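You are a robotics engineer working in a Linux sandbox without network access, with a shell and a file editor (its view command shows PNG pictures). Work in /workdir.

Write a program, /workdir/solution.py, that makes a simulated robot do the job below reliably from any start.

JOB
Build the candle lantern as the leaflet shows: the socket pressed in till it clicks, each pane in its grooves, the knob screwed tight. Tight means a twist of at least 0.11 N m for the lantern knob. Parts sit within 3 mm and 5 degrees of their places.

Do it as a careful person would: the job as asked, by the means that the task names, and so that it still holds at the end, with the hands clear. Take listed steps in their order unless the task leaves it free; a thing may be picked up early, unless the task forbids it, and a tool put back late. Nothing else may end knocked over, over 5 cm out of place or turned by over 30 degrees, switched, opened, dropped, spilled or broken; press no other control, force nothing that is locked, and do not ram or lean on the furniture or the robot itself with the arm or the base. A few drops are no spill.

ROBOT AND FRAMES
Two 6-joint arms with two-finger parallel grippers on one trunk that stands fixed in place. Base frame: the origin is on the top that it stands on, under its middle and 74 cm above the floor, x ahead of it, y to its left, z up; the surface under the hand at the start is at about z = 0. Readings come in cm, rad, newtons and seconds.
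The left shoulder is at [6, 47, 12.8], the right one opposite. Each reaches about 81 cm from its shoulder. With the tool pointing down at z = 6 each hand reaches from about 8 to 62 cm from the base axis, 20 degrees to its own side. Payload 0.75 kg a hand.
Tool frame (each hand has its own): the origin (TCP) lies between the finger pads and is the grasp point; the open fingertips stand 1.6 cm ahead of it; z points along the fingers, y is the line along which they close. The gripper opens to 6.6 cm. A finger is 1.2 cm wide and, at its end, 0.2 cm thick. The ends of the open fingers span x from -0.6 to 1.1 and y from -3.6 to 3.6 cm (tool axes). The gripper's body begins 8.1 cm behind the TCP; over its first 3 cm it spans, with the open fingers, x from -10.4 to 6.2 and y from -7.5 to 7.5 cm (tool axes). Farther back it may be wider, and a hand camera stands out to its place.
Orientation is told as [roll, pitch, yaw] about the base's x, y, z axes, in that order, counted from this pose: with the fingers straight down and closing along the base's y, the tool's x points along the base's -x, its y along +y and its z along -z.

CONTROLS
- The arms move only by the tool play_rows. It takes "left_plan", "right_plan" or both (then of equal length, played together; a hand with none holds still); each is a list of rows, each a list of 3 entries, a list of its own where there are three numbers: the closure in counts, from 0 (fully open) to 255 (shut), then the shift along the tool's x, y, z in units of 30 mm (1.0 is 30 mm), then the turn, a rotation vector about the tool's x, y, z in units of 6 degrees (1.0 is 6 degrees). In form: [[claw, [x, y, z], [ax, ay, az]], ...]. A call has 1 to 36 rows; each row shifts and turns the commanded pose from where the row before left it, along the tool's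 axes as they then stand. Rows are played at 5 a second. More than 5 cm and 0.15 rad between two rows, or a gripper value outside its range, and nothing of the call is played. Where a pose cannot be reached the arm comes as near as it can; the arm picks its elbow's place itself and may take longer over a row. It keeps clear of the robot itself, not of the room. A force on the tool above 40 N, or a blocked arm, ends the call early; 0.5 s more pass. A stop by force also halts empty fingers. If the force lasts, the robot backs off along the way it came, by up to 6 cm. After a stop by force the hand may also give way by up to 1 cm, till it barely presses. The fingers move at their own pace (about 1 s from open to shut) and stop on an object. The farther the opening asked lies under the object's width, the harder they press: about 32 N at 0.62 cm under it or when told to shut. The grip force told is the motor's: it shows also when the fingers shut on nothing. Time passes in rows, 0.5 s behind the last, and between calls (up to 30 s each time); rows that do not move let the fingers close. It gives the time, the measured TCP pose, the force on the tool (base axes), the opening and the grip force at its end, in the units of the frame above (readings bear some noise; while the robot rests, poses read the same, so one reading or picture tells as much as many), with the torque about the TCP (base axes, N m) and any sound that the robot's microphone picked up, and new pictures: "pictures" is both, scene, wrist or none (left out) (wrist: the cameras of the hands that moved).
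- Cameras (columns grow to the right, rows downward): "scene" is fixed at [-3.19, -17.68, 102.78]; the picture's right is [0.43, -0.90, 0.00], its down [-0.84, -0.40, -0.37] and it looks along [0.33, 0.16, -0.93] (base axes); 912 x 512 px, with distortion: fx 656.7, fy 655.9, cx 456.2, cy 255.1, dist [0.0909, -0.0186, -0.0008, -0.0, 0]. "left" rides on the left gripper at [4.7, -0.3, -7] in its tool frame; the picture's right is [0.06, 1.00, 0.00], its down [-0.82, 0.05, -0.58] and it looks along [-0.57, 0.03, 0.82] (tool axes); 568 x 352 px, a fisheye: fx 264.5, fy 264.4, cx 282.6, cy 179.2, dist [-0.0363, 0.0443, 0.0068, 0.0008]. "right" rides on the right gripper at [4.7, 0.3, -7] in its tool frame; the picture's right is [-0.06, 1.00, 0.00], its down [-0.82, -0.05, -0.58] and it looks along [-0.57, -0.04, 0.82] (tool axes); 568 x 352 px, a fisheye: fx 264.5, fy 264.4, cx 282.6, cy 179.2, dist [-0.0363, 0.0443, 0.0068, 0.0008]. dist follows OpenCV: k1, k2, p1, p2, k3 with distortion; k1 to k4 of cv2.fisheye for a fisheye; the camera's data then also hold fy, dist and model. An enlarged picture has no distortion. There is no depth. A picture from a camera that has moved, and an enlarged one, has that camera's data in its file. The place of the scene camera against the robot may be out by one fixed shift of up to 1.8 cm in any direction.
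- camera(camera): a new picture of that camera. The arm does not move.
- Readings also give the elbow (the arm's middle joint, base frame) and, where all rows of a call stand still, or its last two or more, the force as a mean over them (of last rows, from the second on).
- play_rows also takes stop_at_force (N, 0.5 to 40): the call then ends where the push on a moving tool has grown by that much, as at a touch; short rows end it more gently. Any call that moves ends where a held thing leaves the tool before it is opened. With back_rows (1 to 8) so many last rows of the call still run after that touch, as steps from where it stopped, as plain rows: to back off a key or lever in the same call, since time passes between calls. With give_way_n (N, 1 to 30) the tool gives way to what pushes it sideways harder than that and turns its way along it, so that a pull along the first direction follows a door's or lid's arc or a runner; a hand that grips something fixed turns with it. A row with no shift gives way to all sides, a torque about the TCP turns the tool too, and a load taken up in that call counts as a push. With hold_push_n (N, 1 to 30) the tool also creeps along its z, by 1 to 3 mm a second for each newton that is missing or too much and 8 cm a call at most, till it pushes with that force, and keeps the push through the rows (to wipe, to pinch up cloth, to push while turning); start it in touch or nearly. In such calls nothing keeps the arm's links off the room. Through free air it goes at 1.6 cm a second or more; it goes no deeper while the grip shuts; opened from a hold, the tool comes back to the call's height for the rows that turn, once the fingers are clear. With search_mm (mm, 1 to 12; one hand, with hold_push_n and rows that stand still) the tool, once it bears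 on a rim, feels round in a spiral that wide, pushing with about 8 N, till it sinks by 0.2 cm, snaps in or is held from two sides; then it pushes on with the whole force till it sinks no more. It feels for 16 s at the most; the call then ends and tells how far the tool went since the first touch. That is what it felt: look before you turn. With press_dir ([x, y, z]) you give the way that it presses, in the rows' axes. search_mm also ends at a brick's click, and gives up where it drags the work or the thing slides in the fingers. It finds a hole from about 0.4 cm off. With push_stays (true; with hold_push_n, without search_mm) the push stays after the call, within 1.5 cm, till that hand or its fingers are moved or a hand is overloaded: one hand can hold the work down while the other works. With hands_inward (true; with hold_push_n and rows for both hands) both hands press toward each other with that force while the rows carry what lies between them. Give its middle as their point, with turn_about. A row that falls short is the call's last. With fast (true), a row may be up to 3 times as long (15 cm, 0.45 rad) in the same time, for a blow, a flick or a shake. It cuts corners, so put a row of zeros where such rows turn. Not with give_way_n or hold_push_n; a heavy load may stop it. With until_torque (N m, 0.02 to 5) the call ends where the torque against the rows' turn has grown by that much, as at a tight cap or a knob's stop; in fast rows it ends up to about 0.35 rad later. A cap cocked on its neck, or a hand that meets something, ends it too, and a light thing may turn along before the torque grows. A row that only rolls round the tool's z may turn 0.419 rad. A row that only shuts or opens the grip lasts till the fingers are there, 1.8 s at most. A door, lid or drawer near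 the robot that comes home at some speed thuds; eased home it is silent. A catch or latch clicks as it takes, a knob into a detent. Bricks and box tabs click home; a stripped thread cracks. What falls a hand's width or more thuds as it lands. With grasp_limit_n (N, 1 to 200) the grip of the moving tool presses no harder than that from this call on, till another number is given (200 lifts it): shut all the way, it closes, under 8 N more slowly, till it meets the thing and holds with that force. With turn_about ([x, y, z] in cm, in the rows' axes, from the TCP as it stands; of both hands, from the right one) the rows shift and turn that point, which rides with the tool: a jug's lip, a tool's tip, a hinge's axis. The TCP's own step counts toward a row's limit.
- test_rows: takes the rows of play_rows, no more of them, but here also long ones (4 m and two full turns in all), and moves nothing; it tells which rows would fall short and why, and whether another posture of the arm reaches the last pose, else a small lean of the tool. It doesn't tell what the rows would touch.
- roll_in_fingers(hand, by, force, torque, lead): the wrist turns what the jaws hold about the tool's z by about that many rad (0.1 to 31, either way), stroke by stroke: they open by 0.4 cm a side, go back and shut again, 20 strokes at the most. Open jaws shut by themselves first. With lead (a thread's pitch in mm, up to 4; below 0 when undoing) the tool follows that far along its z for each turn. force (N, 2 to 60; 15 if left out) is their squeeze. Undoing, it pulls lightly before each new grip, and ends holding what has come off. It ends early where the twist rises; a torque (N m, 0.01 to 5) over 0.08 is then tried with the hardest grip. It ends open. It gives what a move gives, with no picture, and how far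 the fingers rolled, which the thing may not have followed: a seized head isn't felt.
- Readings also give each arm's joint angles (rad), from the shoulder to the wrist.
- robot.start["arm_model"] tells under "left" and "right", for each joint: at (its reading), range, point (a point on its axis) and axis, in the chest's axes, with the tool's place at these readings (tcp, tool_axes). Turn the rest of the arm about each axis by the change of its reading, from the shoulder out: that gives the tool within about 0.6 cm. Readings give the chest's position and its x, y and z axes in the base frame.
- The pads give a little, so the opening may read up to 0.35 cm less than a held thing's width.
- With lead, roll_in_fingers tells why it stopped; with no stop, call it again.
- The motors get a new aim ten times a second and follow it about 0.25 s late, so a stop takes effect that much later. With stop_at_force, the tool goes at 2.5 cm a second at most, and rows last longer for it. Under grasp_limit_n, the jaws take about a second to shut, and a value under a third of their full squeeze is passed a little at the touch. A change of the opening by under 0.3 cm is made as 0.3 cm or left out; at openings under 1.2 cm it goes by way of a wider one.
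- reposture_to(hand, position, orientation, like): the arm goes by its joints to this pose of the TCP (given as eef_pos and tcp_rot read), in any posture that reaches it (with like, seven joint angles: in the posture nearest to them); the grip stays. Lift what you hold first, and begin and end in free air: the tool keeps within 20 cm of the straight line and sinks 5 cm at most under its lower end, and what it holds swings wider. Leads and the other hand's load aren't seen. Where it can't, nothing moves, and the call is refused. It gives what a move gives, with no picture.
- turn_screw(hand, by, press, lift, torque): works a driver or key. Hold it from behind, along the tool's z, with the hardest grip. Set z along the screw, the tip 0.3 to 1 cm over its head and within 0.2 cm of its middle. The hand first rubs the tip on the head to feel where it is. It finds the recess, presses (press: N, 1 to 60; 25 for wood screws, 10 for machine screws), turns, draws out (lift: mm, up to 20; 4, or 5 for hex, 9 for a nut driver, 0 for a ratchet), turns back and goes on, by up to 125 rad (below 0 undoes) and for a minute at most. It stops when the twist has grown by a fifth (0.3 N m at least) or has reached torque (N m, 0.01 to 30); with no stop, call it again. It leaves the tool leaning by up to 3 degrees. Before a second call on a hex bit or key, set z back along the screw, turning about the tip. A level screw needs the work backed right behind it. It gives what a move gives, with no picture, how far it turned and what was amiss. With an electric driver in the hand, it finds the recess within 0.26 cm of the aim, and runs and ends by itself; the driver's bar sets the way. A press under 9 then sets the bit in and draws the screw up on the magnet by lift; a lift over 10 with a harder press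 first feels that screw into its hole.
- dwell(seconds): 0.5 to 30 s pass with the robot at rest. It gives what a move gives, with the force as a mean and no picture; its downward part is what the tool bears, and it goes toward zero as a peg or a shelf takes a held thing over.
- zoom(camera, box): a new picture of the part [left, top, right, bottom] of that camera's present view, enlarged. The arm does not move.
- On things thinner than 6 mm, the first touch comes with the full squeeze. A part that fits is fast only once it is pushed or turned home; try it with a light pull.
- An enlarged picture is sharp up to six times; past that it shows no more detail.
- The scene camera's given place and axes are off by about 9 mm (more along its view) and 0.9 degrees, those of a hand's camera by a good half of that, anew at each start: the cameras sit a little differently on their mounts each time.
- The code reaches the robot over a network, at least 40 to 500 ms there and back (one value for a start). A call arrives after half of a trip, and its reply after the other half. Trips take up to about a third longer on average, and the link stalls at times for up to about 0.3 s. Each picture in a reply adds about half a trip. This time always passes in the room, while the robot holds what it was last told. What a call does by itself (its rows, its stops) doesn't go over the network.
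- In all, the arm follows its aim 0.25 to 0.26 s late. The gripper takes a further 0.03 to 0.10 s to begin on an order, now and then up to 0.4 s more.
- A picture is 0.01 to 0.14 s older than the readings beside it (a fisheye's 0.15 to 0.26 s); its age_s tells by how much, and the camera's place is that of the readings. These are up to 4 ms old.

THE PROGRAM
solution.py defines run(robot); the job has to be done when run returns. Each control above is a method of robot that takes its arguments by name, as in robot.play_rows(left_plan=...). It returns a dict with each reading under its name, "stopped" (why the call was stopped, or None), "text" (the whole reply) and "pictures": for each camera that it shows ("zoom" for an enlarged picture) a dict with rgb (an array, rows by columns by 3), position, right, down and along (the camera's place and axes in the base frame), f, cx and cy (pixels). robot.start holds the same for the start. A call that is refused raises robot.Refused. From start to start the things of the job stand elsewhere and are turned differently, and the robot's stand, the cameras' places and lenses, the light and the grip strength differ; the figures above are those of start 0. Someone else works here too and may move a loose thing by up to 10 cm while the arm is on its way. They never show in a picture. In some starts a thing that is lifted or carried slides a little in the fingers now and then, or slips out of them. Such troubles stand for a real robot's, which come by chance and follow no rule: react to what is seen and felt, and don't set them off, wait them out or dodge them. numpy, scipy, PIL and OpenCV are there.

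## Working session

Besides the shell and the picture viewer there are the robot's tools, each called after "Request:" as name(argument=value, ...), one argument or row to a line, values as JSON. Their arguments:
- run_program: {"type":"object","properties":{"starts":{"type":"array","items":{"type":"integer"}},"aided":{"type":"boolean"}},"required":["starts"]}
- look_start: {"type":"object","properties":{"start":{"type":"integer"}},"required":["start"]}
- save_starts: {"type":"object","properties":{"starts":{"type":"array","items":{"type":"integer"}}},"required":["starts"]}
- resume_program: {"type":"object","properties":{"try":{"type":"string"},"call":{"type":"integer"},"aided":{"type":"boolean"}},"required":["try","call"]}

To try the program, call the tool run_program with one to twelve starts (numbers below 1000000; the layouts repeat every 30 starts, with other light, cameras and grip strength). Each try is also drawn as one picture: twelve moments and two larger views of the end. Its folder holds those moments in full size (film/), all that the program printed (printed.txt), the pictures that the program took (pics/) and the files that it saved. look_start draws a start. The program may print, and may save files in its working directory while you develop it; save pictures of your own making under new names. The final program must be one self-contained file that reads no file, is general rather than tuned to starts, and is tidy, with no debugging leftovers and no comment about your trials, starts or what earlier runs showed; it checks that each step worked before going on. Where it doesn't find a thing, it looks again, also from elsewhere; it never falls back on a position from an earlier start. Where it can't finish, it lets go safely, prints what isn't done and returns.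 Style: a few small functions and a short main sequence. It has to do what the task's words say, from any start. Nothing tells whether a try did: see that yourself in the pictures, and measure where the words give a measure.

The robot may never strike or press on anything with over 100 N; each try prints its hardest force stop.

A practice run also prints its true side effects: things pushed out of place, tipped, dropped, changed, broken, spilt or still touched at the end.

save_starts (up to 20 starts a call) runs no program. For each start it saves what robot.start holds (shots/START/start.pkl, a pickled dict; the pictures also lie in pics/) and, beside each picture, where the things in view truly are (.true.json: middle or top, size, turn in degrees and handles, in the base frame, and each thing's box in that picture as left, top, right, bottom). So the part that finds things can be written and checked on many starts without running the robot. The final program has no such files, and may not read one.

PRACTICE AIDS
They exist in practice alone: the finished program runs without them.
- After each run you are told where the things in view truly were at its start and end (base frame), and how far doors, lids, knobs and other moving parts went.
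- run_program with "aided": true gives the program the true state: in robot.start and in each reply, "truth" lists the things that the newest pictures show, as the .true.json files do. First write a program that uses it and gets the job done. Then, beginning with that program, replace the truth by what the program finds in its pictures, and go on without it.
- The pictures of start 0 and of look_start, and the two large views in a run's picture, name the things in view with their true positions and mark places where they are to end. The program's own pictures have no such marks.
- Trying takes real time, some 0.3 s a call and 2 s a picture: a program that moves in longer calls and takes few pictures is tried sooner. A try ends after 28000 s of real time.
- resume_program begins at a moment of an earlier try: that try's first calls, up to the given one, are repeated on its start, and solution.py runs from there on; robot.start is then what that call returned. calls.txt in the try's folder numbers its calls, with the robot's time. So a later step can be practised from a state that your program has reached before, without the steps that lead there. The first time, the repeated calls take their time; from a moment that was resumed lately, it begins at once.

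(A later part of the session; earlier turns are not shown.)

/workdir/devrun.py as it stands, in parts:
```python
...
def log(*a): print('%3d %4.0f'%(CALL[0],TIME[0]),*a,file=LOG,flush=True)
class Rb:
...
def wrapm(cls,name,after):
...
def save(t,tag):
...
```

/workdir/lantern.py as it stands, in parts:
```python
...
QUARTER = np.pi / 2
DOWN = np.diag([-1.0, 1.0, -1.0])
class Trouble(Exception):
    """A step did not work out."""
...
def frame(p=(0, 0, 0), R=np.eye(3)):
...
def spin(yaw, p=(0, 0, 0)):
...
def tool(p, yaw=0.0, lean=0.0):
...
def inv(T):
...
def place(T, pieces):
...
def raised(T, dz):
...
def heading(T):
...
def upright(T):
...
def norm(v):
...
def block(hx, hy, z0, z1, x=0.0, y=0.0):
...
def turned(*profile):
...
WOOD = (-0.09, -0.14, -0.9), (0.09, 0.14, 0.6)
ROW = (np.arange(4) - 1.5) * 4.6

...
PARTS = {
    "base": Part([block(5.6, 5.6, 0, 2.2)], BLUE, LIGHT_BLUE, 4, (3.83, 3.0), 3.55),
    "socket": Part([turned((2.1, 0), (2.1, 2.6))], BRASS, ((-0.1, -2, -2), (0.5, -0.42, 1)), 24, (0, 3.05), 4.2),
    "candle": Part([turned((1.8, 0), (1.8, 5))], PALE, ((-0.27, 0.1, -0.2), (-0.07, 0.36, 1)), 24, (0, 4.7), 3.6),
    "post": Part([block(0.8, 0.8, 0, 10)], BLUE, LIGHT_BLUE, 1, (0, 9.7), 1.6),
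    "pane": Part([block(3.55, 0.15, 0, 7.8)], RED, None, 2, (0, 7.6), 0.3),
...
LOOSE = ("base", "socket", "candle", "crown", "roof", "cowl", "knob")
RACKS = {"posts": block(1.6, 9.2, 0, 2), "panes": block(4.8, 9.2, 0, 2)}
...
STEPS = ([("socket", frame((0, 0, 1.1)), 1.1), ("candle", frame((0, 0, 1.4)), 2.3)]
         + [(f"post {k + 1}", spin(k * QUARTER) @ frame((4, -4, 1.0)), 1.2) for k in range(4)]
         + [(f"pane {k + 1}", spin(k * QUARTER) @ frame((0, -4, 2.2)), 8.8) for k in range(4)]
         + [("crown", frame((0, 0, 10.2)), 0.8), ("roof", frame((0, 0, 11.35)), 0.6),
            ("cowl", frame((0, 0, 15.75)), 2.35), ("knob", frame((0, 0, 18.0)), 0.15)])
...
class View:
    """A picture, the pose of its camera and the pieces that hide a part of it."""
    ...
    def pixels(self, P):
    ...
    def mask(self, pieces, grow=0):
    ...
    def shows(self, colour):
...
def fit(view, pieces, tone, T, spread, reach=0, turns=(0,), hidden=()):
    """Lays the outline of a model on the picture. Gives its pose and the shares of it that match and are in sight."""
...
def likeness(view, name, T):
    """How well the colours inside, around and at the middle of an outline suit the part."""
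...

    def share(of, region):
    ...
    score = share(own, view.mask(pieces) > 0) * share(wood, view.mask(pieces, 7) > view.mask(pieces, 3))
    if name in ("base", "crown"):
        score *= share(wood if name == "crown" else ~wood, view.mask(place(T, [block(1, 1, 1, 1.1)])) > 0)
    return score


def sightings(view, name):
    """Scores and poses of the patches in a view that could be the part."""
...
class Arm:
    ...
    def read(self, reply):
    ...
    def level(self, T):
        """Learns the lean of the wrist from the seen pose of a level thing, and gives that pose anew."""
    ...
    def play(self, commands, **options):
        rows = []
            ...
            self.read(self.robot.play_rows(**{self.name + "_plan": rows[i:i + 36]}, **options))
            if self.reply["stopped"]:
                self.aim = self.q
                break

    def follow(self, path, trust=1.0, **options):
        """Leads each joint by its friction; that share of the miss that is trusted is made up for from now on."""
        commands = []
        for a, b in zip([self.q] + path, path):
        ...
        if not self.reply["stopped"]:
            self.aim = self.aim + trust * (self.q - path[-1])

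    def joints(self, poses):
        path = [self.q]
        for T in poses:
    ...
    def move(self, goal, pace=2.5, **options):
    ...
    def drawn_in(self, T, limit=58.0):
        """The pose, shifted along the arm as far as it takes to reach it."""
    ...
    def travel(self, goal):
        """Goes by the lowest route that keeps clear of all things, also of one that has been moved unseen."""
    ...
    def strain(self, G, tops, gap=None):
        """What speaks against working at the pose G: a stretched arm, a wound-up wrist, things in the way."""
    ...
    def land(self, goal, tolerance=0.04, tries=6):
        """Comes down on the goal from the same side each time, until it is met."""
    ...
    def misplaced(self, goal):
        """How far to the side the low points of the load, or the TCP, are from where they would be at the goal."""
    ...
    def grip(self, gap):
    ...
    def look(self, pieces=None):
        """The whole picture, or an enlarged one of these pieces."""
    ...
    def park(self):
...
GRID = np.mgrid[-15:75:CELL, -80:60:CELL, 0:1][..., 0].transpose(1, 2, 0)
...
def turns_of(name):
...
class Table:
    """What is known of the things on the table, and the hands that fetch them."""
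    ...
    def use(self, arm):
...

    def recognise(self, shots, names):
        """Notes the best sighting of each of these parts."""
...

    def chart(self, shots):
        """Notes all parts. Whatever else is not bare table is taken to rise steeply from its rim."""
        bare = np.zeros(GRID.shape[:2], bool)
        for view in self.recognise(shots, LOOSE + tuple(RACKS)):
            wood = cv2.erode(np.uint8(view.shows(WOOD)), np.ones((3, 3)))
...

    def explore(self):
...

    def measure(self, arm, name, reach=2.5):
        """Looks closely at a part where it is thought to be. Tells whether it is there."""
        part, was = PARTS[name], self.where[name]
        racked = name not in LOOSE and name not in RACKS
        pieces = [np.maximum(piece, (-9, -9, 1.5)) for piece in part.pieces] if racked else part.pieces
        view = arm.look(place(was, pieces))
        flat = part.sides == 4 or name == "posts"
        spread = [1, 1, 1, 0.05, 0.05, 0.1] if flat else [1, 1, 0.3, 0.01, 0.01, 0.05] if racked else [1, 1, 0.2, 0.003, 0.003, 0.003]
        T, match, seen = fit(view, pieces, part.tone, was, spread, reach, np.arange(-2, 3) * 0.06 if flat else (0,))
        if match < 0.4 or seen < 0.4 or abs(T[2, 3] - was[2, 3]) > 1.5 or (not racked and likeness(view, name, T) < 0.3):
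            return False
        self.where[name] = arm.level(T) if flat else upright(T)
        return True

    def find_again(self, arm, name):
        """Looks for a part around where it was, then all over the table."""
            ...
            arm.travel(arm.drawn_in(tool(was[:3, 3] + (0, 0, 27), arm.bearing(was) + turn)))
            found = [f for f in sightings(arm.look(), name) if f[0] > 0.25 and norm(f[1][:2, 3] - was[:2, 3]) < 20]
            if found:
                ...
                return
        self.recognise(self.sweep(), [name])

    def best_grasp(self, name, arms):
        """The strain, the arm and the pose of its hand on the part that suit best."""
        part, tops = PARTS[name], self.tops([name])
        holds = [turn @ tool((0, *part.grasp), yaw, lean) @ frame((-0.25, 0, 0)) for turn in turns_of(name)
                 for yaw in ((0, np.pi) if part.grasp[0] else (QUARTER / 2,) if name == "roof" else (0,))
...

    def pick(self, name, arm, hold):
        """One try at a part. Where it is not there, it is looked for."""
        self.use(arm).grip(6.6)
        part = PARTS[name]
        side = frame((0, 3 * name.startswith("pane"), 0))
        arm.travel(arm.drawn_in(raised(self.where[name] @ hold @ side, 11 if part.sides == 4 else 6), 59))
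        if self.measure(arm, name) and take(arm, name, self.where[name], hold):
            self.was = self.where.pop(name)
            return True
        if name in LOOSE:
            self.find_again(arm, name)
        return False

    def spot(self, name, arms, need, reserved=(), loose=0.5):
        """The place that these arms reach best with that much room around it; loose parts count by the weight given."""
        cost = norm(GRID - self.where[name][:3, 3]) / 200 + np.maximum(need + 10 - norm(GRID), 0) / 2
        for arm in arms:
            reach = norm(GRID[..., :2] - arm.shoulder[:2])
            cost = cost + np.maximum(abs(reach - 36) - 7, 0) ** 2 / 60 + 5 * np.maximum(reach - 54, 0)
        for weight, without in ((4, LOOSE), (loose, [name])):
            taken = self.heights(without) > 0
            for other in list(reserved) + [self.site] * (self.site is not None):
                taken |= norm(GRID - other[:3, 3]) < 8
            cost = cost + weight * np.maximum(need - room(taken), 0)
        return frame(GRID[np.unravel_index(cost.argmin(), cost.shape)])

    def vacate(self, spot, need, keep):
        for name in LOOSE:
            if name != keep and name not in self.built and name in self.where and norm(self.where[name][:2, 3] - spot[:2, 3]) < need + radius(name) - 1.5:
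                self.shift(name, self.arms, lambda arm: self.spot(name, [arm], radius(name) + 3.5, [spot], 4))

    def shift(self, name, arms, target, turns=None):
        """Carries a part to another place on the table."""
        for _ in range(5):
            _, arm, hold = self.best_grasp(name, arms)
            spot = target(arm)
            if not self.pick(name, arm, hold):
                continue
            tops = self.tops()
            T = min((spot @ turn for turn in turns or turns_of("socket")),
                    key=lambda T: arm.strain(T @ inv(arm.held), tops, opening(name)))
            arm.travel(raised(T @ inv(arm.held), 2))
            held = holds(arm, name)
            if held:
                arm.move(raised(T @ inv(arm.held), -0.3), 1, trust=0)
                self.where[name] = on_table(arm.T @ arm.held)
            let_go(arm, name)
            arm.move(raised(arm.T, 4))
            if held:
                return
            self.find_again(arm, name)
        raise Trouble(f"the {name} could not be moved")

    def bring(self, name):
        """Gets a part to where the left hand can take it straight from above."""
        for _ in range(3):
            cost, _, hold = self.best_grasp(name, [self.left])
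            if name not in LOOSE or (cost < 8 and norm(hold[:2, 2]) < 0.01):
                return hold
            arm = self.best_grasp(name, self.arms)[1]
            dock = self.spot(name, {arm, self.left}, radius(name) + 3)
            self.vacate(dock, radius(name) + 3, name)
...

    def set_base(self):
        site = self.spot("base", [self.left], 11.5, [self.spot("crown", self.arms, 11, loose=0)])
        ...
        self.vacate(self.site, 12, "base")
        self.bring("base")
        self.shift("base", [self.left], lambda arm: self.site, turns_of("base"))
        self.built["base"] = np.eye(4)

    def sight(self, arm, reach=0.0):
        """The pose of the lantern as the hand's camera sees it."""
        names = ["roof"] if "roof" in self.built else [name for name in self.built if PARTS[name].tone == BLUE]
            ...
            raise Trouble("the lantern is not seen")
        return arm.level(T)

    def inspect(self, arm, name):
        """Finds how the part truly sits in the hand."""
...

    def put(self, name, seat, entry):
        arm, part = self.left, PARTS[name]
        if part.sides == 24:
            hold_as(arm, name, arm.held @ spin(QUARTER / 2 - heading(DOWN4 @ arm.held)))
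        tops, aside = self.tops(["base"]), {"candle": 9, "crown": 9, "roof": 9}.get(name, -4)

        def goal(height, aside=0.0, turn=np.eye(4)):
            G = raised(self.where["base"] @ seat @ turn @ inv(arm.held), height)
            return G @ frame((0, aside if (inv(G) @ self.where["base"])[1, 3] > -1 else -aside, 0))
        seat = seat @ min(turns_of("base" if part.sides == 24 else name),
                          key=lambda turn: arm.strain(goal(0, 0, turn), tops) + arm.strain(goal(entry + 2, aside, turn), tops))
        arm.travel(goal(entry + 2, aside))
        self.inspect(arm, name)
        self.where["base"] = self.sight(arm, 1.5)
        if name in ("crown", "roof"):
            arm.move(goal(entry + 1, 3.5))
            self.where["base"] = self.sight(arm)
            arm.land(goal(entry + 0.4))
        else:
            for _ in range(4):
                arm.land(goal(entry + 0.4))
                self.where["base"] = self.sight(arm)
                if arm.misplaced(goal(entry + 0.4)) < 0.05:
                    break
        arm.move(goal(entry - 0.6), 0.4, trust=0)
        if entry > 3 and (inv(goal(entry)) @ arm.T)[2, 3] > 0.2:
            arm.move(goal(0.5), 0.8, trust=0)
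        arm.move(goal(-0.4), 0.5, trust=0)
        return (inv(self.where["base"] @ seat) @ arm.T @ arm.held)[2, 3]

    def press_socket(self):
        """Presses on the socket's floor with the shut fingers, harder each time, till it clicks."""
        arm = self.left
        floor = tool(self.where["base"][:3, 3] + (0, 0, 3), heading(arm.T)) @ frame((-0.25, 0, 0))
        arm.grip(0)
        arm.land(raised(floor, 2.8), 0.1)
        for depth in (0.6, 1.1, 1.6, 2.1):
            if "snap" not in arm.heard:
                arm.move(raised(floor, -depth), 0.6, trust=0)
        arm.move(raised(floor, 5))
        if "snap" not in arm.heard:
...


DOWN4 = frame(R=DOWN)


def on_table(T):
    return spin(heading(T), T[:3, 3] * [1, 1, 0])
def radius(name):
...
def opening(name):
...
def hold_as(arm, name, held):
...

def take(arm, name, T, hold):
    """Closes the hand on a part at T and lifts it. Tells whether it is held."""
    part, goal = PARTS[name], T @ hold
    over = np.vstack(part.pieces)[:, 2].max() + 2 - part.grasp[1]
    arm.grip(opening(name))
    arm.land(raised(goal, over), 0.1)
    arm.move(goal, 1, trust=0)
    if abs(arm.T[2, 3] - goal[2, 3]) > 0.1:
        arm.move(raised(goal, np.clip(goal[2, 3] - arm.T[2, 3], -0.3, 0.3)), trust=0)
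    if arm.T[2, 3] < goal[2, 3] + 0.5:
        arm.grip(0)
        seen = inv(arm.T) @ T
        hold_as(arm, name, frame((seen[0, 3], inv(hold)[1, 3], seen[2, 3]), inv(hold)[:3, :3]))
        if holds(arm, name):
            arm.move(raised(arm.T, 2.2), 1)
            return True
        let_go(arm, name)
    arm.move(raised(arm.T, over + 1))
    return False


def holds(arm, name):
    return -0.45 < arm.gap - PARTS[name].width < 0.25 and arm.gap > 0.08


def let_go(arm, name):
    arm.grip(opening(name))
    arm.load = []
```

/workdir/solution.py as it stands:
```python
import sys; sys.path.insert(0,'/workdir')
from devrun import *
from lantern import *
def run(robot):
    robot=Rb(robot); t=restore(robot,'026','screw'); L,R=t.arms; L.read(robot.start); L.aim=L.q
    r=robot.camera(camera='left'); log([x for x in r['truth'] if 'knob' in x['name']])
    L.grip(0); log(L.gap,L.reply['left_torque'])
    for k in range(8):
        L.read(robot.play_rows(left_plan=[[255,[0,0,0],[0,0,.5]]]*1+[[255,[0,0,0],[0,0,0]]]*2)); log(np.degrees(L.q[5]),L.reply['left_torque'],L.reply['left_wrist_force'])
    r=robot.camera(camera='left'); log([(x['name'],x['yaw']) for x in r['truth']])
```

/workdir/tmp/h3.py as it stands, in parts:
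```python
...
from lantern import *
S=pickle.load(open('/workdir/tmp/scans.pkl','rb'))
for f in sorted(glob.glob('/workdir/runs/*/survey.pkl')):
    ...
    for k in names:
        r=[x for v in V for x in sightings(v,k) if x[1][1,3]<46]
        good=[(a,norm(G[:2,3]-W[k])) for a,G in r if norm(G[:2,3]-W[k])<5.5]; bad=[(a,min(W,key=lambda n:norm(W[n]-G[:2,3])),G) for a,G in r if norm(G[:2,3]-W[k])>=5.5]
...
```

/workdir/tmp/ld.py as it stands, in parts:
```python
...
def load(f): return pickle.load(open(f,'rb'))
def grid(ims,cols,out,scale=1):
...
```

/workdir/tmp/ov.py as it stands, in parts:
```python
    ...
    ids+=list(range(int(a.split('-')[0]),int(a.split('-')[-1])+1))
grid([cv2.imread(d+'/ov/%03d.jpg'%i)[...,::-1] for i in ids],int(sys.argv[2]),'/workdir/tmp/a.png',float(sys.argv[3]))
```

```bash
cd /workdir && cp lantern.py tmp/lantern_v1.py && python - <<'EOF'
s=open('lantern.py').read()
def rep(a,b,n=1):
    global s
    assert s.count(a)>=1,a
    s=s.replace(a,b)
def between(a,b,new):
    global s
    i=s.index(a); j=s.index(b,i) if b else len(s)
    s=s[:i]+new+s[j:]
rep('''    if name in ("base", "crown"):
        score *= share(wood if name == "crown" else ~wood, view.mask(place(T, [block(1, 1, 1, 1.1)])) > 0)
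    return score
''','''    if name in ("base", "crown"):
        score *= share(wood if name == "crown" else ~wood, view.mask(place(T, [block(1, 1, 1, 1.1)])) > 0)
    if name == "knob":
        score *= np.exp(-12 * share(view.shows(HOLE), view.mask(place(T, [turned((0.7, 1), (0.7, 2))])) > 0))
    return score
''')
rep('''ROW = (np''','''HOLE = (-9, -0.1, -9), (9, 9, -0.7)
ROW = (np''')
rep('''            if self.reply["stopped"]:
                self.aim = self.q
                break
''','''            if self.reply["stopped"]:
                self.aim = self.q
                if "left the tool" in self.reply["stopped"]:
                    self.load = []
                    raise Trouble("a part slipped from the fingers")
                break
''')
rep('''            self.aim = self.aim + trust * (self.q - path[-1])
''','''            self.aim = self.aim + trust * (self.q - path[-1])
        elif trust:
            raise Trouble("the arm met something")
''')
between('    def measure(self, arm','    def find_again','''    def measure(self, arm, name, reach=2.5):
        """Looks closely at a part where it is thought to be. With no reach, it has been measured just before."""
        part, was = PARTS[name], self.where[name]
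        racked = name not in LOOSE and name not in RACKS
        pieces = [np.maximum(piece, (-9, -9, 1.5)) for piece in part.pieces] if racked else part.pieces
        view = arm.look(place(was, pieces))
        flat = reach and (part.sides == 4 or name == "posts")
        spread = [1, 1, 1, 0.05, 0.05, 0.1] if flat else [1, 1, 0.3, 0.01, 0.01, 0.05] if racked else [1, 1, 0.2, 0.003, 0.003, 0.003]
        T, match, seen = fit(view, pieces, part.tone, was, spread, reach, np.arange(-2, 3) * 0.06 if flat else (0,))
        if match < 0.4 or seen < 0.3 or abs(T[2, 3] - was[2, 3]) > 1.5 or (reach and not racked and likeness(view, name, T) < 0.3):
            raise Trouble(f"the {name} is not where it was")
        self.where[name] = arm.level(T) if flat else upright(T)

''')
rep('''        holds = [turn @ tool((0, *part.grasp), yaw, lean) @ frame((-0.25, 0, 0)) for turn in turns_of(name)''','''        holds = [turn @ tool((0, *part.grasp), yaw, lean) @ frame((-0.25 * (name != "knob"), 0, 0)) for turn in turns_of(name)''')
between('    def pick(self, name','    def spot(','''    def pick(self, name, arm, hold):
        """Looks at a part from above and again from close by, closes the hand on it and lifts it."""
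        part = PARTS[name]
        over = np.vstack(part.pieces)[:, 2].max() + 2 - part.grasp[1]
        self.use(arm).grip(6.6)
        side = frame((0, 3 * name.startswith("pane"), 0))
        arm.travel(arm.drawn_in(raised(self.where[name] @ hold @ side, 11 if part.sides == 4 else 6), 59))
        self.measure(arm, name)
        arm.grip(opening(name))
        arm.land(raised(self.where[name] @ hold, over), 0.1)
        if name in LOOSE:
            self.measure(arm, name, 0)
        take(arm, name, self.where[name], hold)
        del self.where[name]
        arm.move(raised(arm.T, 2.2), 1)

    def carry(self, name, choose, deliver):
        """Picks a part up and delivers it, trying again after each mishap."""
        for tries_left in range(5, -1, -1):
            grasp = None if self.busy.load else choose()
            try:
                if grasp:
                    self.pick(name, *grasp)
                return deliver(self.busy)
            except Trouble as trouble:
                print(f"{name}: {trouble}")
                if not tries_left:
                    raise
                self.recover(self.busy, name)

    def recover(self, arm, name):
        """Rises clear; a part that is not in the hand is looked for."""
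        if not holds(arm, name):
            let_go(arm, name)
        arm.move(arm.drawn_in(raised(arm.T, 3), 59.5), trust=0)
        if not arm.load and (name in LOOSE or name not in self.where):
            self.where.setdefault(name, on_table(arm.T))
            self.find_again(arm, name)

''')
between('    def shift(self','    def set_base','''    def shift(self, name, arms, target, turns=None):
        """Carries a part to another place on the table."""
        self.carry(name, lambda: self.best_grasp(name, arms)[1:], lambda arm: self.set_down(arm, name, target(arm), turns))

    def set_down(self, arm, name, spot, turns=None):
        tops = self.tops()
        goal = min((spot @ turn @ inv(arm.held) for turn in turns or turns_of("socket")),
                   key=lambda G: arm.strain(G, tops, opening(name)))
        arm.travel(raised(goal, 2))
        arm.move(raised(goal, -0.3), 1, trust=0)
        if not holds(arm, name):
            raise Trouble("the hand is empty")
        self.where[name] = on_table(arm.T @ arm.held)
        let_go(arm, name)
        arm.move(raised(arm.T, 4))

    def bring(self, name):
        """Gets a part to where the left hand can take it straight from above."""
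        for _ in range(3):
            cost, _, hold = self.best_grasp(name, [self.left])
            if name not in LOOSE or (cost < 8 and norm(hold[:2, 2]) < 0.01):
                return self.left, hold
            arm = self.best_grasp(name, self.arms)[1]
            dock = self.spot(name, {arm, self.left}, radius(name) + 3)
            self.vacate(dock, radius(name) + 3, name)
            self.shift(name, self.arms, lambda arm: dock)
        raise Trouble(f"the {name} could not be brought over")

''')
rep('''        self.bring("base")
        self.shift("base", [self.left], lambda arm: self.site, turns_of("base"))
''','''        self.carry("base", lambda: self.bring("base"), lambda arm: self.set_down(arm, "base", self.site, turns_of("base")))
''')
rep('''        cost = norm(GRID - self.where[name][:3, 3]) / 200''','''        cost = norm(GRID - self.where.get(name, arms[0].T)[:3, 3]) / 200''')
rep('''{arm, self.left}''','''[arm] + [self.left] * (arm is not self.left)''')
between('    def put(self, name','    def press_socket','''    def put(self, name, seat, entry):
        """Lines the held part up over its seat and pushes it home."""
        arm, part = self.left, PARTS[name]
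        if part.sides == 24:
            hold_as(arm, name, arm.held @ spin(QUARTER / 2 - heading(frame(R=DOWN) @ arm.held)))
        tops, aside = self.tops(["base"]), {"candle": 9, "crown": 9, "roof": 9}.get(name, -4)

        def goal(height, aside=0.0, turn=np.eye(4)):
            G = raised(self.where["base"] @ seat @ turn @ inv(arm.held), height)
            return G @ frame((0, aside if (inv(G) @ self.where["base"])[1, 3] > -1 else -aside, 0))
        seat = seat @ min(turns_of("base" if part.sides == 24 else name),
                          key=lambda turn: arm.strain(goal(0, 0, turn), tops) + arm.strain(goal(entry + 2, aside, turn), tops))
        arm.travel(goal(entry + 2, aside))
        self.inspect(arm, name)
        self.sight(arm, 1.5)
        if name in ("crown", "roof"):
            arm.move(goal(entry + 1, 3.5))
            self.sight(arm)
            arm.land(goal(entry + 0.4))
        else:
            for _ in range(4):
                arm.land(goal(entry + 0.4))
                self.sight(arm)
                if arm.misplaced(goal(entry + 0.4)) < 0.05:
                    break
        insert(arm, goal(0), entry)
        if not holds(arm, name):
            raise Trouble("the hand is empty")
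        self.built[name] = seat

    def install(self, name, seat, entry):
        arm = self.left
        self.carry(name, lambda: self.bring(name), lambda arm: self.put(name, seat, entry))
        if name == "knob":
            screw(arm)
        let_go(arm, name)
        arm.move(raised(arm.T, 4))
        if name == "socket":
            self.sight(arm)
            self.press_socket()

''')
rep('''        """The pose of the lantern as the hand's camera sees it."""''','''        """Notes the pose of the lantern as the hand's camera sees it."""''')
rep('''        return arm.level(T)

    def inspect''','''        self.where["base"] = arm.level(T)

    def inspect''')
rep('''DOWN4 = frame(R=DOWN)


''','')
between('def take(arm','def holds','''def take(arm, name, T, hold):
    """Comes down round a part at T and closes the hand on it."""
    goal = T @ hold
    arm.move(goal, 1, trust=0)
    if abs(arm.T[2, 3] - goal[2, 3]) > 0.1:
        arm.move(raised(goal, np.clip(goal[2, 3] - arm.T[2, 3], -0.3, 0.3)), trust=0)
    if arm.T[2, 3] > goal[2, 3] + 0.5:
        raise Trouble("the fingers landed on something")
    arm.grip(0)
    if not holds(arm, name):
        raise Trouble("the hand is empty")
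    seen = inv(arm.T) @ T
    hold_as(arm, name, frame((seen[0, 3], inv(hold)[1, 3], seen[2, 3]), inv(hold)[:3, :3]))


def insert(arm, home, entry):
    """Goes down to the pose home. Where the part bears on a rim, it is led round in growing circles."""
    def above(height):
        return arm.T[2, 3] - home[2, 3] - height
    arm.move(raised(home, entry - 0.7), 0.4, trust=0)
    for width in (0.12, 0.25, 0.4):
        if entry > 0.7 and above(entry) > -0.3:
            ring = [frame((width * np.cos(a), width * np.sin(a), entry - 0.8)) @ home for a in np.arange(11) * np.pi / 5]
            arm.follow(arm.joints(ring + [raised(home, entry - 0.8)]), trust=0)
    for height in np.r_[np.arange(entry - 2.2, 0.4, -1.5), -0.4]:
        if above(height) < 2.4:
            arm.move(raised(home, height), 0.5, trust=0)
    if above(0) > 0.4:
        stuck = above(0)
        arm.move(raised(home, entry + 1), trust=0)
        raise Trouble(f"it sticks {stuck:.1f} cm above its seat")


def screw(arm):
    """Runs the held knob down its stud and tightens it."""
    rolled = 0
    for _ in range(5):
        arm.read(arm.robot.roll_in_fingers(hand=arm.name, by=31, force=15, torque=0.16, lead=1))
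        arm.aim, rolled = arm.q, rolled + arm.reply["fingers rolled"]
        if arm.reply["stopped"]:
            break
    if "torque asked for" not in str(arm.reply["stopped"]) or rolled < 20:
        raise Trouble("the knob did not come tight")


''')
rep('''    return -0.45 < arm.gap - PARTS[name].width < 0.25 and arm.gap > 0.08''','''    return arm.claw == 255 and -0.45 < arm.gap - PARTS[name].width < 0.25 and arm.gap > 0.08''')
s+='''

def run(robot):
    table = Table(robot)
    try:
        table.explore()
        table.set_base()
        for step in STEPS:
            table.install(*step)
        print("The lantern is built.")
    except (Trouble, robot.Refused) as trouble:
        print(f"Stopped: {trouble}. Not done:", ", ".join(name for name, *_ in STEPS if name not in table.built))
    table.busy.park()
'''
open('lantern.py','w').write(s)
EOF
python tmp/h3.py knob 2>&1 | tail; cat tmp/mock.py | head -40
```

```text
35 |knob 0.64 X0.28 socket
37 |knob 0.75 X0.77 [42. 43.]
50 |knob 0.53 X0.33 [34. 44.]
51 |knob 0.64 X0.24 socket
52 |knob 0.64 X0.33 [28. 34.]
54 |knob 0.66 X0.25 panes
55 |knob 0.73 X0.67 [37. 46.]
"""offline check of routes: perfect arm"""
import sys,pickle,time; sys.path.insert(0,'/workdir')
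from lantern import *
import lantern as m
np.set_printoptions(precision=1,suppress=True,linewidth=200)
t=pickle.load(open('/workdir/runs/022_start34/state_crown.pkl','rb')); L,R=t.arms
L.obstacles=R.obstacles=t.tops; t.fixed=stamp(t.fixed,[MAST])
def follow(s,path,*a,**k):
    P=np.array([s.pose(q)[:3,3] for q in path]); tops=t.tops()
    print(s.name,len(path),'to',P[-1],'zmax %.1f'%P[:,2].max(),'mast %.1f'%norm(P[:,:2]).min(),'clear %.1f'%min(s.clearance(tops,s.pose(q)) for q in path),'maxstep %.2f'%abs(np.diff([s.q]+path,axis=0)).max()); s.q=path[-1]
Arm.follow=follow
t0=time.time()
L.park(); R.travel(tool((3,-29,13),1)); R.travel(tool((14,-7,4),2.5)); R.park(); L.travel(tool((15,-3,3),-2.5)); hold_as(L,'crown',inv(tool((0,4.135,2))))
L.travel(tool((6,10,15),.8)); L.travel(tool((50,20,4),.8)); L.travel(tool((8,22,4),-2.8)); print(time.time()-t0)
```

```bash
cd /workdir && cat > tmp/h5.py <<'EOF'
from ld import *
from lantern import *
S=pickle.load(open('/workdir/tmp/scans.pkl','rb')); ims=[]
for s,W,views in S:
    for a in views:
        v=View(*a)
        for sc,T in sightings(v,'knob'):
            if sc>.3:
                m=v.mask(place(T,[turned((0.8, 0.8), (0.8, 2))]))>0; c=(v.chroma-v.wood)[m]
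                true=norm(T[:2,3]-W['knob'])<5.5
                print(s,'T' if true else 'F','%.2f'%sc,T[:3,3].round(1),m.sum(),'G',np.percentile(c[:,2],[3,15,50,90]).round(2),'B',np.percentile(c[:,1],[10,50,85,97]).round(2))
                u=v.pixels(T[:3,3][None]+[0,0,1.3])[0]; im=cv2.getRectSubPix(v.picture['rgb'],(36,36),tuple(map(float,u))); im=cv2.resize(im,None,fx=4,fy=4,interpolation=cv2.INTER_CUBIC)
                cv2.putText(im,'%s%s'%(s,'T' if true else 'F'),(2,14),0,.5,(255,255,255),1); ims.append(im)
grid(ims,10,'/workdir/tmp/a.png')
EOF
python tmp/h5.py
```

```text
35 T 0.58 [ 21.6 -30.1  -0.5] 100 G [-0.43 -0.31 -0.15  0.18] B [-0.85 -0.56 -0.36 -0.18]
35 T 0.64 [ 23.  -29.2  -0.2] 124 G [-0.51 -0.44 -0.32 -0.05] B [-0.74 -0.63 -0.5  -0.33]
35 T 0.57 [ 23.7 -27.8  -0.2] 134 G [-0.57 -0.51 -0.39  0.16] B [-0.79 -0.63 -0.35  0.03]
35 F 0.41 [34.1 46.3 -0.2] 142 G [-2.03 -0.72  0.16  0.28] B [-1.13 -0.81 -0.63 -0.33]
35 T 0.57 [ 23.6 -23.   -0.2] 86 G [-0.55 -0.51 -0.35  0.37] B [-0.96 -0.62 -0.25 -0.03]
37 T 0.66 [ 56.9 -49.2   0.6] 105 G [-0.5  -0.36 -0.29  0.42] B [-0.91 -0.69 -0.32 -0.14]
37 T 0.75 [ 53.5 -48.7   0.1] 128 G [-0.5  -0.36 -0.29  0.43] B [-0.97 -0.63 -0.32 -0.12]
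37 F 0.77 [42.1 42.7  0.4] 136 G [-1.18 -0.47 -0.14 -0.09] B [-0.76 -0.5  -0.46 -0.44]
50 T 0.46 [ 42.3 -31.4  -0.1] 98 G [-0.46 -0.28 -0.11  0.4 ] B [-0.81 -0.54 -0.23 -0.14]
50 T 0.53 [ 43.3 -32.1  -0.1] 117 G [-0.52 -0.34 -0.21  0.31] B [-0.71 -0.61 -0.28 -0.1 ]
50 T 0.49 [ 44.6 -32.2   0.1] 130 G [-0.41 -0.37 -0.24  0.38] B [-0.74 -0.63 -0.23 -0.16]
50 F 0.33 [33.9 44.3 -0.3] 129 G [-2.04 -0.62  0.09  0.24] B [-1.04 -0.73 -0.57 -0.2 ]
51 T 0.46 [ 21.6 -44.6  -0.3] 105 G [-0.69 -0.47 -0.23  0.21] B [-0.91 -0.57 -0.36 -0.26]
51 T 0.54 [ 22.1 -43.3   0.1] 130 G [-0.44 -0.3  -0.09  0.35] B [-0.65 -0.5  -0.26 -0.08]
51 T 0.64 [ 22.3 -41.3   0. ] 128 G [-0.47 -0.41 -0.34  0.34] B [-0.76 -0.64 -0.32 -0.06]
52 T 0.61 [ 37.  -50.2   0.6] 121 G [-0.59 -0.4  -0.28  0.21] B [-0.78 -0.6  -0.43 -0.07]
52 T 0.64 [ 36.9 -49.4   0.6] 131 G [-0.35 -0.32 -0.27  0.24] B [-0.77 -0.66 -0.5  -0.15]
52 T 0.63 [ 36.1 -48.5   0.3] 142 G [-0.4  -0.37 -0.31  0.17] B [-0.81 -0.67 -0.46 -0.33]
52 F 0.33 [28.  33.6 -0.1] 123 G [-1.5  -0.65  0.08  0.24] B [-1.33 -0.86 -0.73 -0.59]
54 T 0.39 [ 14.6 -22.8  -0.2] 84 G [-0.59 -0.46 -0.13  0.21] B [-1.   -0.51 -0.19 -0.07]
54 T 0.39 [ 15.7 -21.6  -0.3] 105 G [-0.64 -0.5  -0.23  0.19] B [-0.85 -0.54 -0.28 -0.11]
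54 T 0.49 [ 16.2 -20.3   0. ] 132 G [-0.63 -0.52 -0.18  0.24] B [-0.78 -0.52 -0.29 -0.05]
54 T 0.44 [ 16.2 -19.1   0. ] 142 G [-0.47 -0.36 -0.15  0.5 ] B [-0.76 -0.6  -0.24  0.04]
54 T 0.66 [ 15.5 -20.7   0.3] 88 G [-0.65 -0.43 -0.23  0.3 ] B [-1.09 -0.65 -0.37 -0.15]
55 T 0.59 [ 47.6 -46.   -0.2] 109 G [-0.62 -0.37 -0.29  0.33] B [-0.9  -0.69 -0.34 -0.12]
55 T 0.73 [ 47.9 -46.7   0.4] 126 G [-0.46 -0.4  -0.35  0.3 ] B [-0.81 -0.65 -0.3  -0.1 ]
55 F 0.67 [36.7 45.9  0.4] 135 G [-1.75 -0.65 -0.03  0.02] B [-0.62 -0.47 -0.43 -0.4 ]
55 F 0.31 [12.7 25.5  0.1] 129 G [-0.69 -0.58 -0.35 -0.13] B [-0.89 -0.73 -0.58 -0.5 ]
```

View /workdir/tmp/a.png

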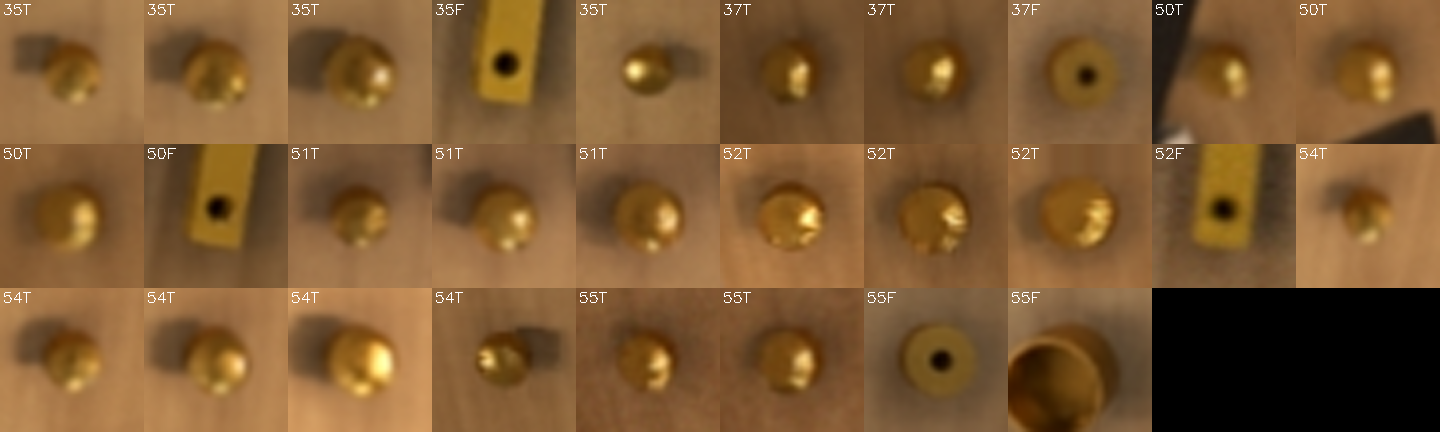

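```bash
cd /workdir && python - <<'EOF'
s=open('lantern.py').read()
s=s.replace("HOLE = (-9, -0.1, -9), (9, 9, -0.7)","HOLE = (-9, -9, -9), (9, 9, -0.85)").replace("np.exp(-12 * share(view.shows(HOLE)","np.exp(-25 * share(view.shows(HOLE)")
open('lantern.py','w').write(s)
EOF
python tmp/h3.py knob 2>&1 | tail; python - <<'EOF'
import pickle,numpy as np
L=pickle.load(open('/workdir/tmp/lay.pkl','rb'))
for i in range(30):
    W=L[i]; print(i,'posts',W['posts'].round(0),'max y-posts',round(max(W[k][1] for k in W if k not in('posts','panes'))-W['posts'][1],1), max((k for k in W if k not in('posts','panes')),key=lambda k:W[k][1]), end=' | ' if i%2==0 else '\n')
EOF
```

```text
35 |knob 0.64 X0.23 socket
37 |knob 0.75 X0.26 panes
50 |knob 0.53 X0.23 panes
51 |knob 0.64 X0.24 socket
52 |knob 0.64 X0.20 socket
54 |knob 0.66 X0.25 panes
55 |knob 0.73 X0.31 socket
0 posts [26. 27.] max y-posts -21.9 candle | 1 posts [26. 12.] max y-posts -18.0 socket
2 posts [20. 22.] max y-posts -6.2 candle | 3 posts [20. 27.] max y-posts 11.6 candle
4 posts [20. 12.] max y-posts -4.0 socket | 5 posts [26. 22.] max y-posts 12.6 candle
6 posts [20. 22.] max y-posts -24.3 cowl | 7 posts [26.  7.] max y-posts 7.8 socket
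8 posts [20. 12.] max y-posts -15.4 candle | 9 posts [20. 17.] max y-posts 16.3 socket
10 posts [20. 27.] max y-posts -5.2 socket | 11 posts [20. 32.] max y-posts -6.4 candle
12 posts [20. 22.] max y-posts 2.4 candle | 13 posts [20. 27.] max y-posts 7.3 candle
14 posts [26. 17.] max y-posts 12.9 socket | 15 posts [20. 22.] max y-posts -2.3 socket
16 posts [26. 27.] max y-posts -17.6 socket | 17 posts [26. 17.] max y-posts -17.6 socket
18 posts [26. 27.] max y-posts -21.1 base | 19 posts [26. 27.] max y-posts -20.7 base
20 posts [26. 22.] max y-posts 0.1 socket | 21 posts [26. 17.] max y-posts 11.7 socket
22 posts [20. 12.] max y-posts 5.8 socket | 23 posts [26. 32.] max y-posts -12.5 candle
24 posts [26. 27.] max y-posts 12.3 socket | 25 posts [20. 12.] max y-posts 12.1 socket
26 posts [26. 27.] max y-posts 4.1 candle | 27 posts [26. 27.] max y-posts 14.0 candle
28 posts [26. 22.] max y-posts -13.3 socket | 29 posts [20. 12.] max y-posts 1.7 candle
```

```bash
cd /workdir && sed -i 's/ if x\[1\]\[1,3\]<46\]/]/' tmp/h3.py && time python tmp/h3.py 2>&1 | tail
```

```text
35 |base 0.70 |sock 0.82 X0.17 panes |cand 0.93 |crow 0.70 |roof 0.63 X0.13 [  8. -53.] |cowl 0.99 X0.33 panes |knob 0.64 X0.23 socket |post 0.72 |pane 0.49
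37 |base 0.80 |sock 0.70 X0.21 [36. 18.] |cand 0.67 |crow 0.73 |roof 0.77 X0.15 [ 12. -44.] |cowl 0.95 X0.21 [40. -3.] |knob 0.75 X0.26 panes |post 0.67 |pane 0.72 X0.18 panes
50 |base 0.83 |sock 0.69 X0.16 cowl |cand 0.73 X0.11 [49. -8.] |crow 0.71 |roof 0.84 X0.13 [ 1. -2.] |cowl 0.90 X0.28 cowl |knob 0.53 X0.23 panes |post 0.73 |pane 0.53 X0.14 cowl
51 |base 0.82 |sock 0.67 X0.33 panes |cand 0.79 |crow 0.61 |roof 0.78 X0.12 [ 10. -54.] |cowl 0.98 X0.26 [41.  9.] |knob 0.64 X0.24 socket |post 0.75 |pane 0.65
52 |base 0.79 |sock 0.47 X0.25 panes |cand 0.71 X0.14 [44.  1.] |crow 0.83 |roof 0.90 X0.18 [ 13. -48.] |cowl 0.97 X0.32 [34.  2.] |knob 0.64 X0.20 socket |post 0.53 |pane 0.74
54 |base 0.86 |sock 0.73 X0.19 candle |cand 0.95 |crow 0.78 |roof 0.73 X0.12 [3. 1.] |cowl 0.48 X0.23 panes |knob 0.66 X0.25 panes |post 0.75 X0.23 posts |pane 0.60
55 |base 0.87 |sock 0.62 X0.19 [36.  2.] |cand 0.90 X0.19 [45.  1.] |crow 0.67 |roof 0.74 X0.11 [  8. -50.] |cowl 0.73 X0.32 [36.  2.] |knob 0.73 X0.31 socket |post 0.73 |pane 0.80 X0.20 panes
real	0m46.415s
user	0m46.205s
sys	0m0.294s
```

```bash
cd /workdir && python - <<'EOF'
s=open('lantern.py').read()
def rep(a,b,n=1):
    global s
    assert s.count(a)>=1,a
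    s=s.replace(a,b)
def between(a,b,new):
    global s
    i=s.index(a); j=s.index(b,i) if b else len(s)
    s=s[:i]+new+s[j:]
between('    def recognise(self','    def chart','''    def spotted(self, views, name):
        """Notes the best sighting of a part, if there is one. One on top of another thing counts for less."""
        others = self.tops([name])[:, :2]
        found = [(score * (1 if norm(others - T[:2, 3]).min() > 0.6 else 0.4), T) for view in views for score, T in sightings(view, name)]
        score, T = max(found, key=lambda f: f[0], default=(0, None))
        if score > 0.18:
            self.where[name] = on_table(T)
        return score > 0.18

    def recognise(self, shots, names):
        views = [arm.view(picture, q) for arm, picture, q in shots]
        for name in names:
            if not self.spotted(views, name):
                raise Trouble(f"the {name} is not seen")
        return views

''')
rep("self.recognise(shots, LOOSE + tuple(RACKS))","self.recognise(shots, tuple(RACKS) + LOOSE)")
between('            found = [f for f in sightings(arm.look()','        self.recognise(self.sweep','''            if self.spotted([arm.look()], name):
                return
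''')
open('lantern.py','w').write(s)
d=open('devrun.py').read()
d+='''
def _chart(r,n,s,shots): pickle.dump([(v.picture,v.camera,v.hidden) for v in (a.view(p,q) for a,p,q in shots)],open('survey.pkl','wb'))
wrapm(m.Table,'chart',_chart)
_ins=m.insert
def insert(arm,home,entry):
    try: _ins(arm,home,entry)
    finally: log('DEPTH %.2f'%(arm.T[2,3]-home[2,3]))
m.insert=insert
_inst=m.Table.install
def install(s,name,*a):
    save(s,name); _inst(s,name,*a)
m.Table.install=install
_rec=m.Table.recover
def recover(s,arm,name):
    log('TROUBLE',name,repr(sys.exc_info()[1]),arm.name,arm.T[:3,3],arm.gap); save(s,'trouble%d'%CALL[0]); _rec(s,arm,name)
m.Table.recover=recover
_pick=m.Table.pick
def pick(s,name,arm,hold):
    log('PICK',name,arm.name,s.where[name][:3,3]); _pick(s,name,arm,hold)
m.Table.pick=pick
def dev(robot,main=None):
    import time; t0=time.time(); rb=Rb(robot); rb.Refused=robot.Refused
    try: (main or m.run)(rb)
    except Exception: log(traceback.format_exc()); print(traceback.format_exc()[-600:])
    log('END real %.0f cpu %.0f'%(time.time()-t0,time.process_time()))
'''
open('devrun.py','w').write(d)
open('solution.py','w').write('''import sys; sys.path.insert(0,'/workdir')
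from devrun import dev
def run(robot): dev(robot)
''')
EOF
python -c "import lantern"; python -m pyflakes lantern.py 2>/dev/null
```

```text
(no output)
```

Request:
run_program(
  starts=[60,61,62],
)

```text
start 60: the program ran to its end; ended at 1178 s after 561 calls; force stops 0; side effects: none; picture: runs/028_start60/film.png
truly, at the start (base frame, cm): lantern base middle [18.2, 2.6, 1.1], turned 154.0 degrees; votive candle middle [35.5, 5.1, 2.9], turned -1.0 degrees; grooved post middle [25.5, 33.9, 5.5], turned 90.0 degrees; amber pane middle [38.5, 33.8, 4.4], turned 0.0 degrees; grooved post middle [25.5, 29.3, 5.5], turned 90.0 degrees; amber pane middle [38.5, 29.4, 4.4], turned 0.0 degrees; grooved post middle [25.5, 24.7, 5.5], turned 90.0 degrees; amber pane middle [38.5, 24.8, 4.4], turned 0.0 degrees; grooved post middle [25.5, 20.1, 5.5], turned 90.0 degrees; amber pane middle [38.5, 20.0, 4.4], turned 0.0 degrees; crown frame middle [23.9, -26.3, 0.9], turned 60.0 degrees; lantern roof middle [24.3, -43.8, 3.4], turned -69.0 degrees; copper cowl middle [43.4, -26.4, 0.8], turned -65.0 degrees; candle socket middle [30.5, -2.6, 1.3], turned 53.0 degrees; lantern knob middle [37.2, -7.0, 1.2], turned 24.0 degrees; lantern leaflet middle [62.1, 1.4, 13.3], turned -89.0 degrees
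truly, at the end (base frame, cm): lantern base middle [11.9, 17.4, 1.1], turned 149.0 degrees; votive candle middle [11.9, 17.3, 4.3], turned 70.0 degrees; grooved post middle [10.6, 22.9, 6.0], turned -122.0 degrees; amber pane middle [14.0, 20.8, 6.1], turned -32.0 degrees; grooved post middle [6.4, 16.0, 6.0], turned -32.0 degrees; amber pane middle [8.4, 19.5, 6.1], turned -122.0 degrees; grooved post middle [13.2, 11.9, 6.0], turned 58.0 degrees; amber pane middle [9.7, 13.9, 6.1], turned -32.0 degrees; crown frame middle [11.9, 17.4, 11.1], turned -31.0 degrees; lantern roof middle [11.8, 17.4, 14.7], turned -30.0 degrees; copper cowl middle [11.9, 17.3, 16.5], turned -51.0 degrees; candle socket middle [11.9, 17.4, 2.3], turned 65.0 degrees; lantern knob middle [11.8, 17.4, 18.4], turned 8.0 degrees; pouring pan middle [26.5, 59.0, 1.1], turned -90.0 degrees; wick bridge middle [34.5, 59.0, 0.8], turned -90.0 degrees; thumb nut middle [42.0, 61.0, 0.8], turned -90.0 degrees
roof: a part slipped from the fingers
The lantern is built.

start 61: the program ran to its end; ended at 895 s after 464 calls; force stops 0; side effects: lantern pane is still touched; picture: runs/028_start61/film.png
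truly, at the start (base frame, cm): lantern base middle [48.2, -49.7, 1.1], turned -88.0 degrees; votive candle middle [39.0, -6.4, 2.9], turned 11.0 degrees; grooved post middle [25.5, 18.9, 5.5], turned 90.0 degrees; amber pane middle [38.5, 18.8, 4.4], turned 0.0 degrees; grooved post middle [25.5, 14.3, 5.5], turned 90.0 degrees; amber pane middle [38.5, 14.4, 4.4], turned 0.0 degrees; grooved post middle [25.5, 9.7, 5.5], turned 90.0 degrees; amber pane middle [38.5, 9.8, 4.4], turned 0.0 degrees; grooved post middle [25.5, 5.1, 5.5], turned 90.0 degrees; amber pane middle [38.5, 5.0, 4.4], turned 0.0 degrees; crown frame middle [32.9, -21.3, 0.9], turned -152.0 degrees; lantern roof middle [21.4, -59.9, 3.4], turned 9.0 degrees; copper cowl middle [19.5, -24.2, 0.8], turned -115.0 degrees; candle socket middle [23.7, -6.0, 1.3], turned -11.0 degrees; lantern knob middle [16.4, -14.4, 1.2], turned 37.0 degrees; lantern leaflet middle [60.1, -15.7, 13.3], turned -86.0 degrees
truly, at the end (base frame, cm): lantern base middle [13.5, 16.7, 1.1], turned -33.0 degrees; votive candle middle [13.5, 16.7, 4.3], turned 132.0 degrees; grooved post middle [19.6, 17.5, 6.4], turned 147.0 degrees; amber pane middle [17.3, 14.1, 6.1], turned -123.0 degrees; grooved post middle [11.7, 22.4, 6.2], turned -122.0 degrees; amber pane middle [16.0, 19.7, 7.0], turned -35.0 degrees; grooved post middle [8.0, 15.5, 6.0], turned -33.0 degrees; amber pane middle [10.5, 18.6, 6.1], turned -130.0 degrees; grooved post middle [15.2, 10.8, 6.4], turned 57.0 degrees; amber pane middle [25.3, 55.9, 26.5], turned -48.0 degrees; crown frame middle [32.9, -21.3, 0.9], turned -152.0 degrees; lantern roof middle [21.4, -59.9, 3.4], turned 9.0 degrees; copper cowl middle [19.5, -24.2, 0.8], turned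 -115.0 degrees; candle socket middle [13.5, 16.7, 2.3], turned 29.0 degrees; lantern knob middle [16.4, -14.4, 1.2], turned 37.0 degrees; pouring pan middle [26.5, 44.0, 1.1], turned -90.0 degrees
pane 4: the lantern is not seen
pane 4: the lantern is not seen
pane 4: the lantern is not seen
pane 4: the lantern is not seen
pane 4: the lantern is not seen
pane 4: the lantern is not seen
Stopped: the lantern is not seen. Not done: pane 4, crown, roof, cowl, knob

start 62: the program ran to its end; ended at 236 s after 114 calls; force stops 0; side effects: none; picture: runs/028_start62/film.png
truly, at the start (base frame, cm): lantern base middle [13.4, -10.7, 1.1], turned -26.0 degrees; votive candle middle [14.3, 15.8, 2.9], turned 174.0 degrees; grooved post middle [20.5, 28.9, 5.5], turned 90.0 degrees; amber pane middle [33.5, 28.8, 4.4], turned 0.0 degrees; grooved post middle [20.5, 24.3, 5.5], turned 90.0 degrees; amber pane middle [33.5, 24.4, 4.4], turned 0.0 degrees; grooved post middle [20.5, 19.7, 5.5], turned 90.0 degrees; amber pane middle [33.5, 19.8, 4.4], turned 0.0 degrees; grooved post middle [20.5, 15.1, 5.5], turned 90.0 degrees; amber pane middle [33.5, 15.0, 4.4], turned 0.0 degrees; crown frame middle [26.3, -31.1, 0.9], turned 89.0 degrees; lantern roof middle [24.2, -52.2, 3.4], turned 75.0 degrees; copper cowl middle [30.0, 1.3, 0.8], turned -170.0 degrees; candle socket middle [21.2, 9.4, 1.3], turned 129.0 degrees; lantern knob middle [31.5, -11.3, 1.2], turned -145.0 degrees; lantern leaflet middle [50.9, -8.5, 13.3], turned -93.0 degrees
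truly, at the end (base frame, cm): lantern base middle [48.4, 37.2, 1.1], turned 31.0 degrees; votive candle middle [14.3, 15.8, 2.9], turned 174.0 degrees; grooved post middle [20.5, 28.9, 5.5], turned 90.0 degrees; amber pane middle [33.5, 28.8, 4.4], turned 0.0 degrees; grooved post middle [20.5, 24.3, 5.5], turned 90.0 degrees; amber pane middle [33.5, 24.4, 4.4], turned 0.0 degrees; grooved post middle [20.5, 19.7, 5.5], turned 90.0 degrees; amber pane middle [33.5, 19.8, 4.4], turned 0.0 degrees; grooved post middle [20.5, 15.1, 5.5], turned 90.0 degrees; amber pane middle [33.5, 15.0, 4.4], turned 0.0 degrees; crown frame middle [26.3, -31.1, 0.9], turned 89.0 degrees; lantern roof middle [24.2, -52.2, 3.4], turned 75.0 degrees; copper cowl middle [30.0, 1.3, 0.8], turned -170.0 degrees; candle socket middle [22.0, 7.2, 1.3], turned 89.0 degrees; lantern knob middle [31.5, -11.3, 1.2], turned -145.0 degrees; wick bridge middle [29.5, 54.0, 0.8], turned -90.0 degrees
socket: a part slipped from the fingers
Stopped: the socket could not be brought over. Not done: socket, candle, post 1, post 2, post 3, post 4, pane 1, pane 2, pane 3, pane 4, crown, roof, cowl, knob
```

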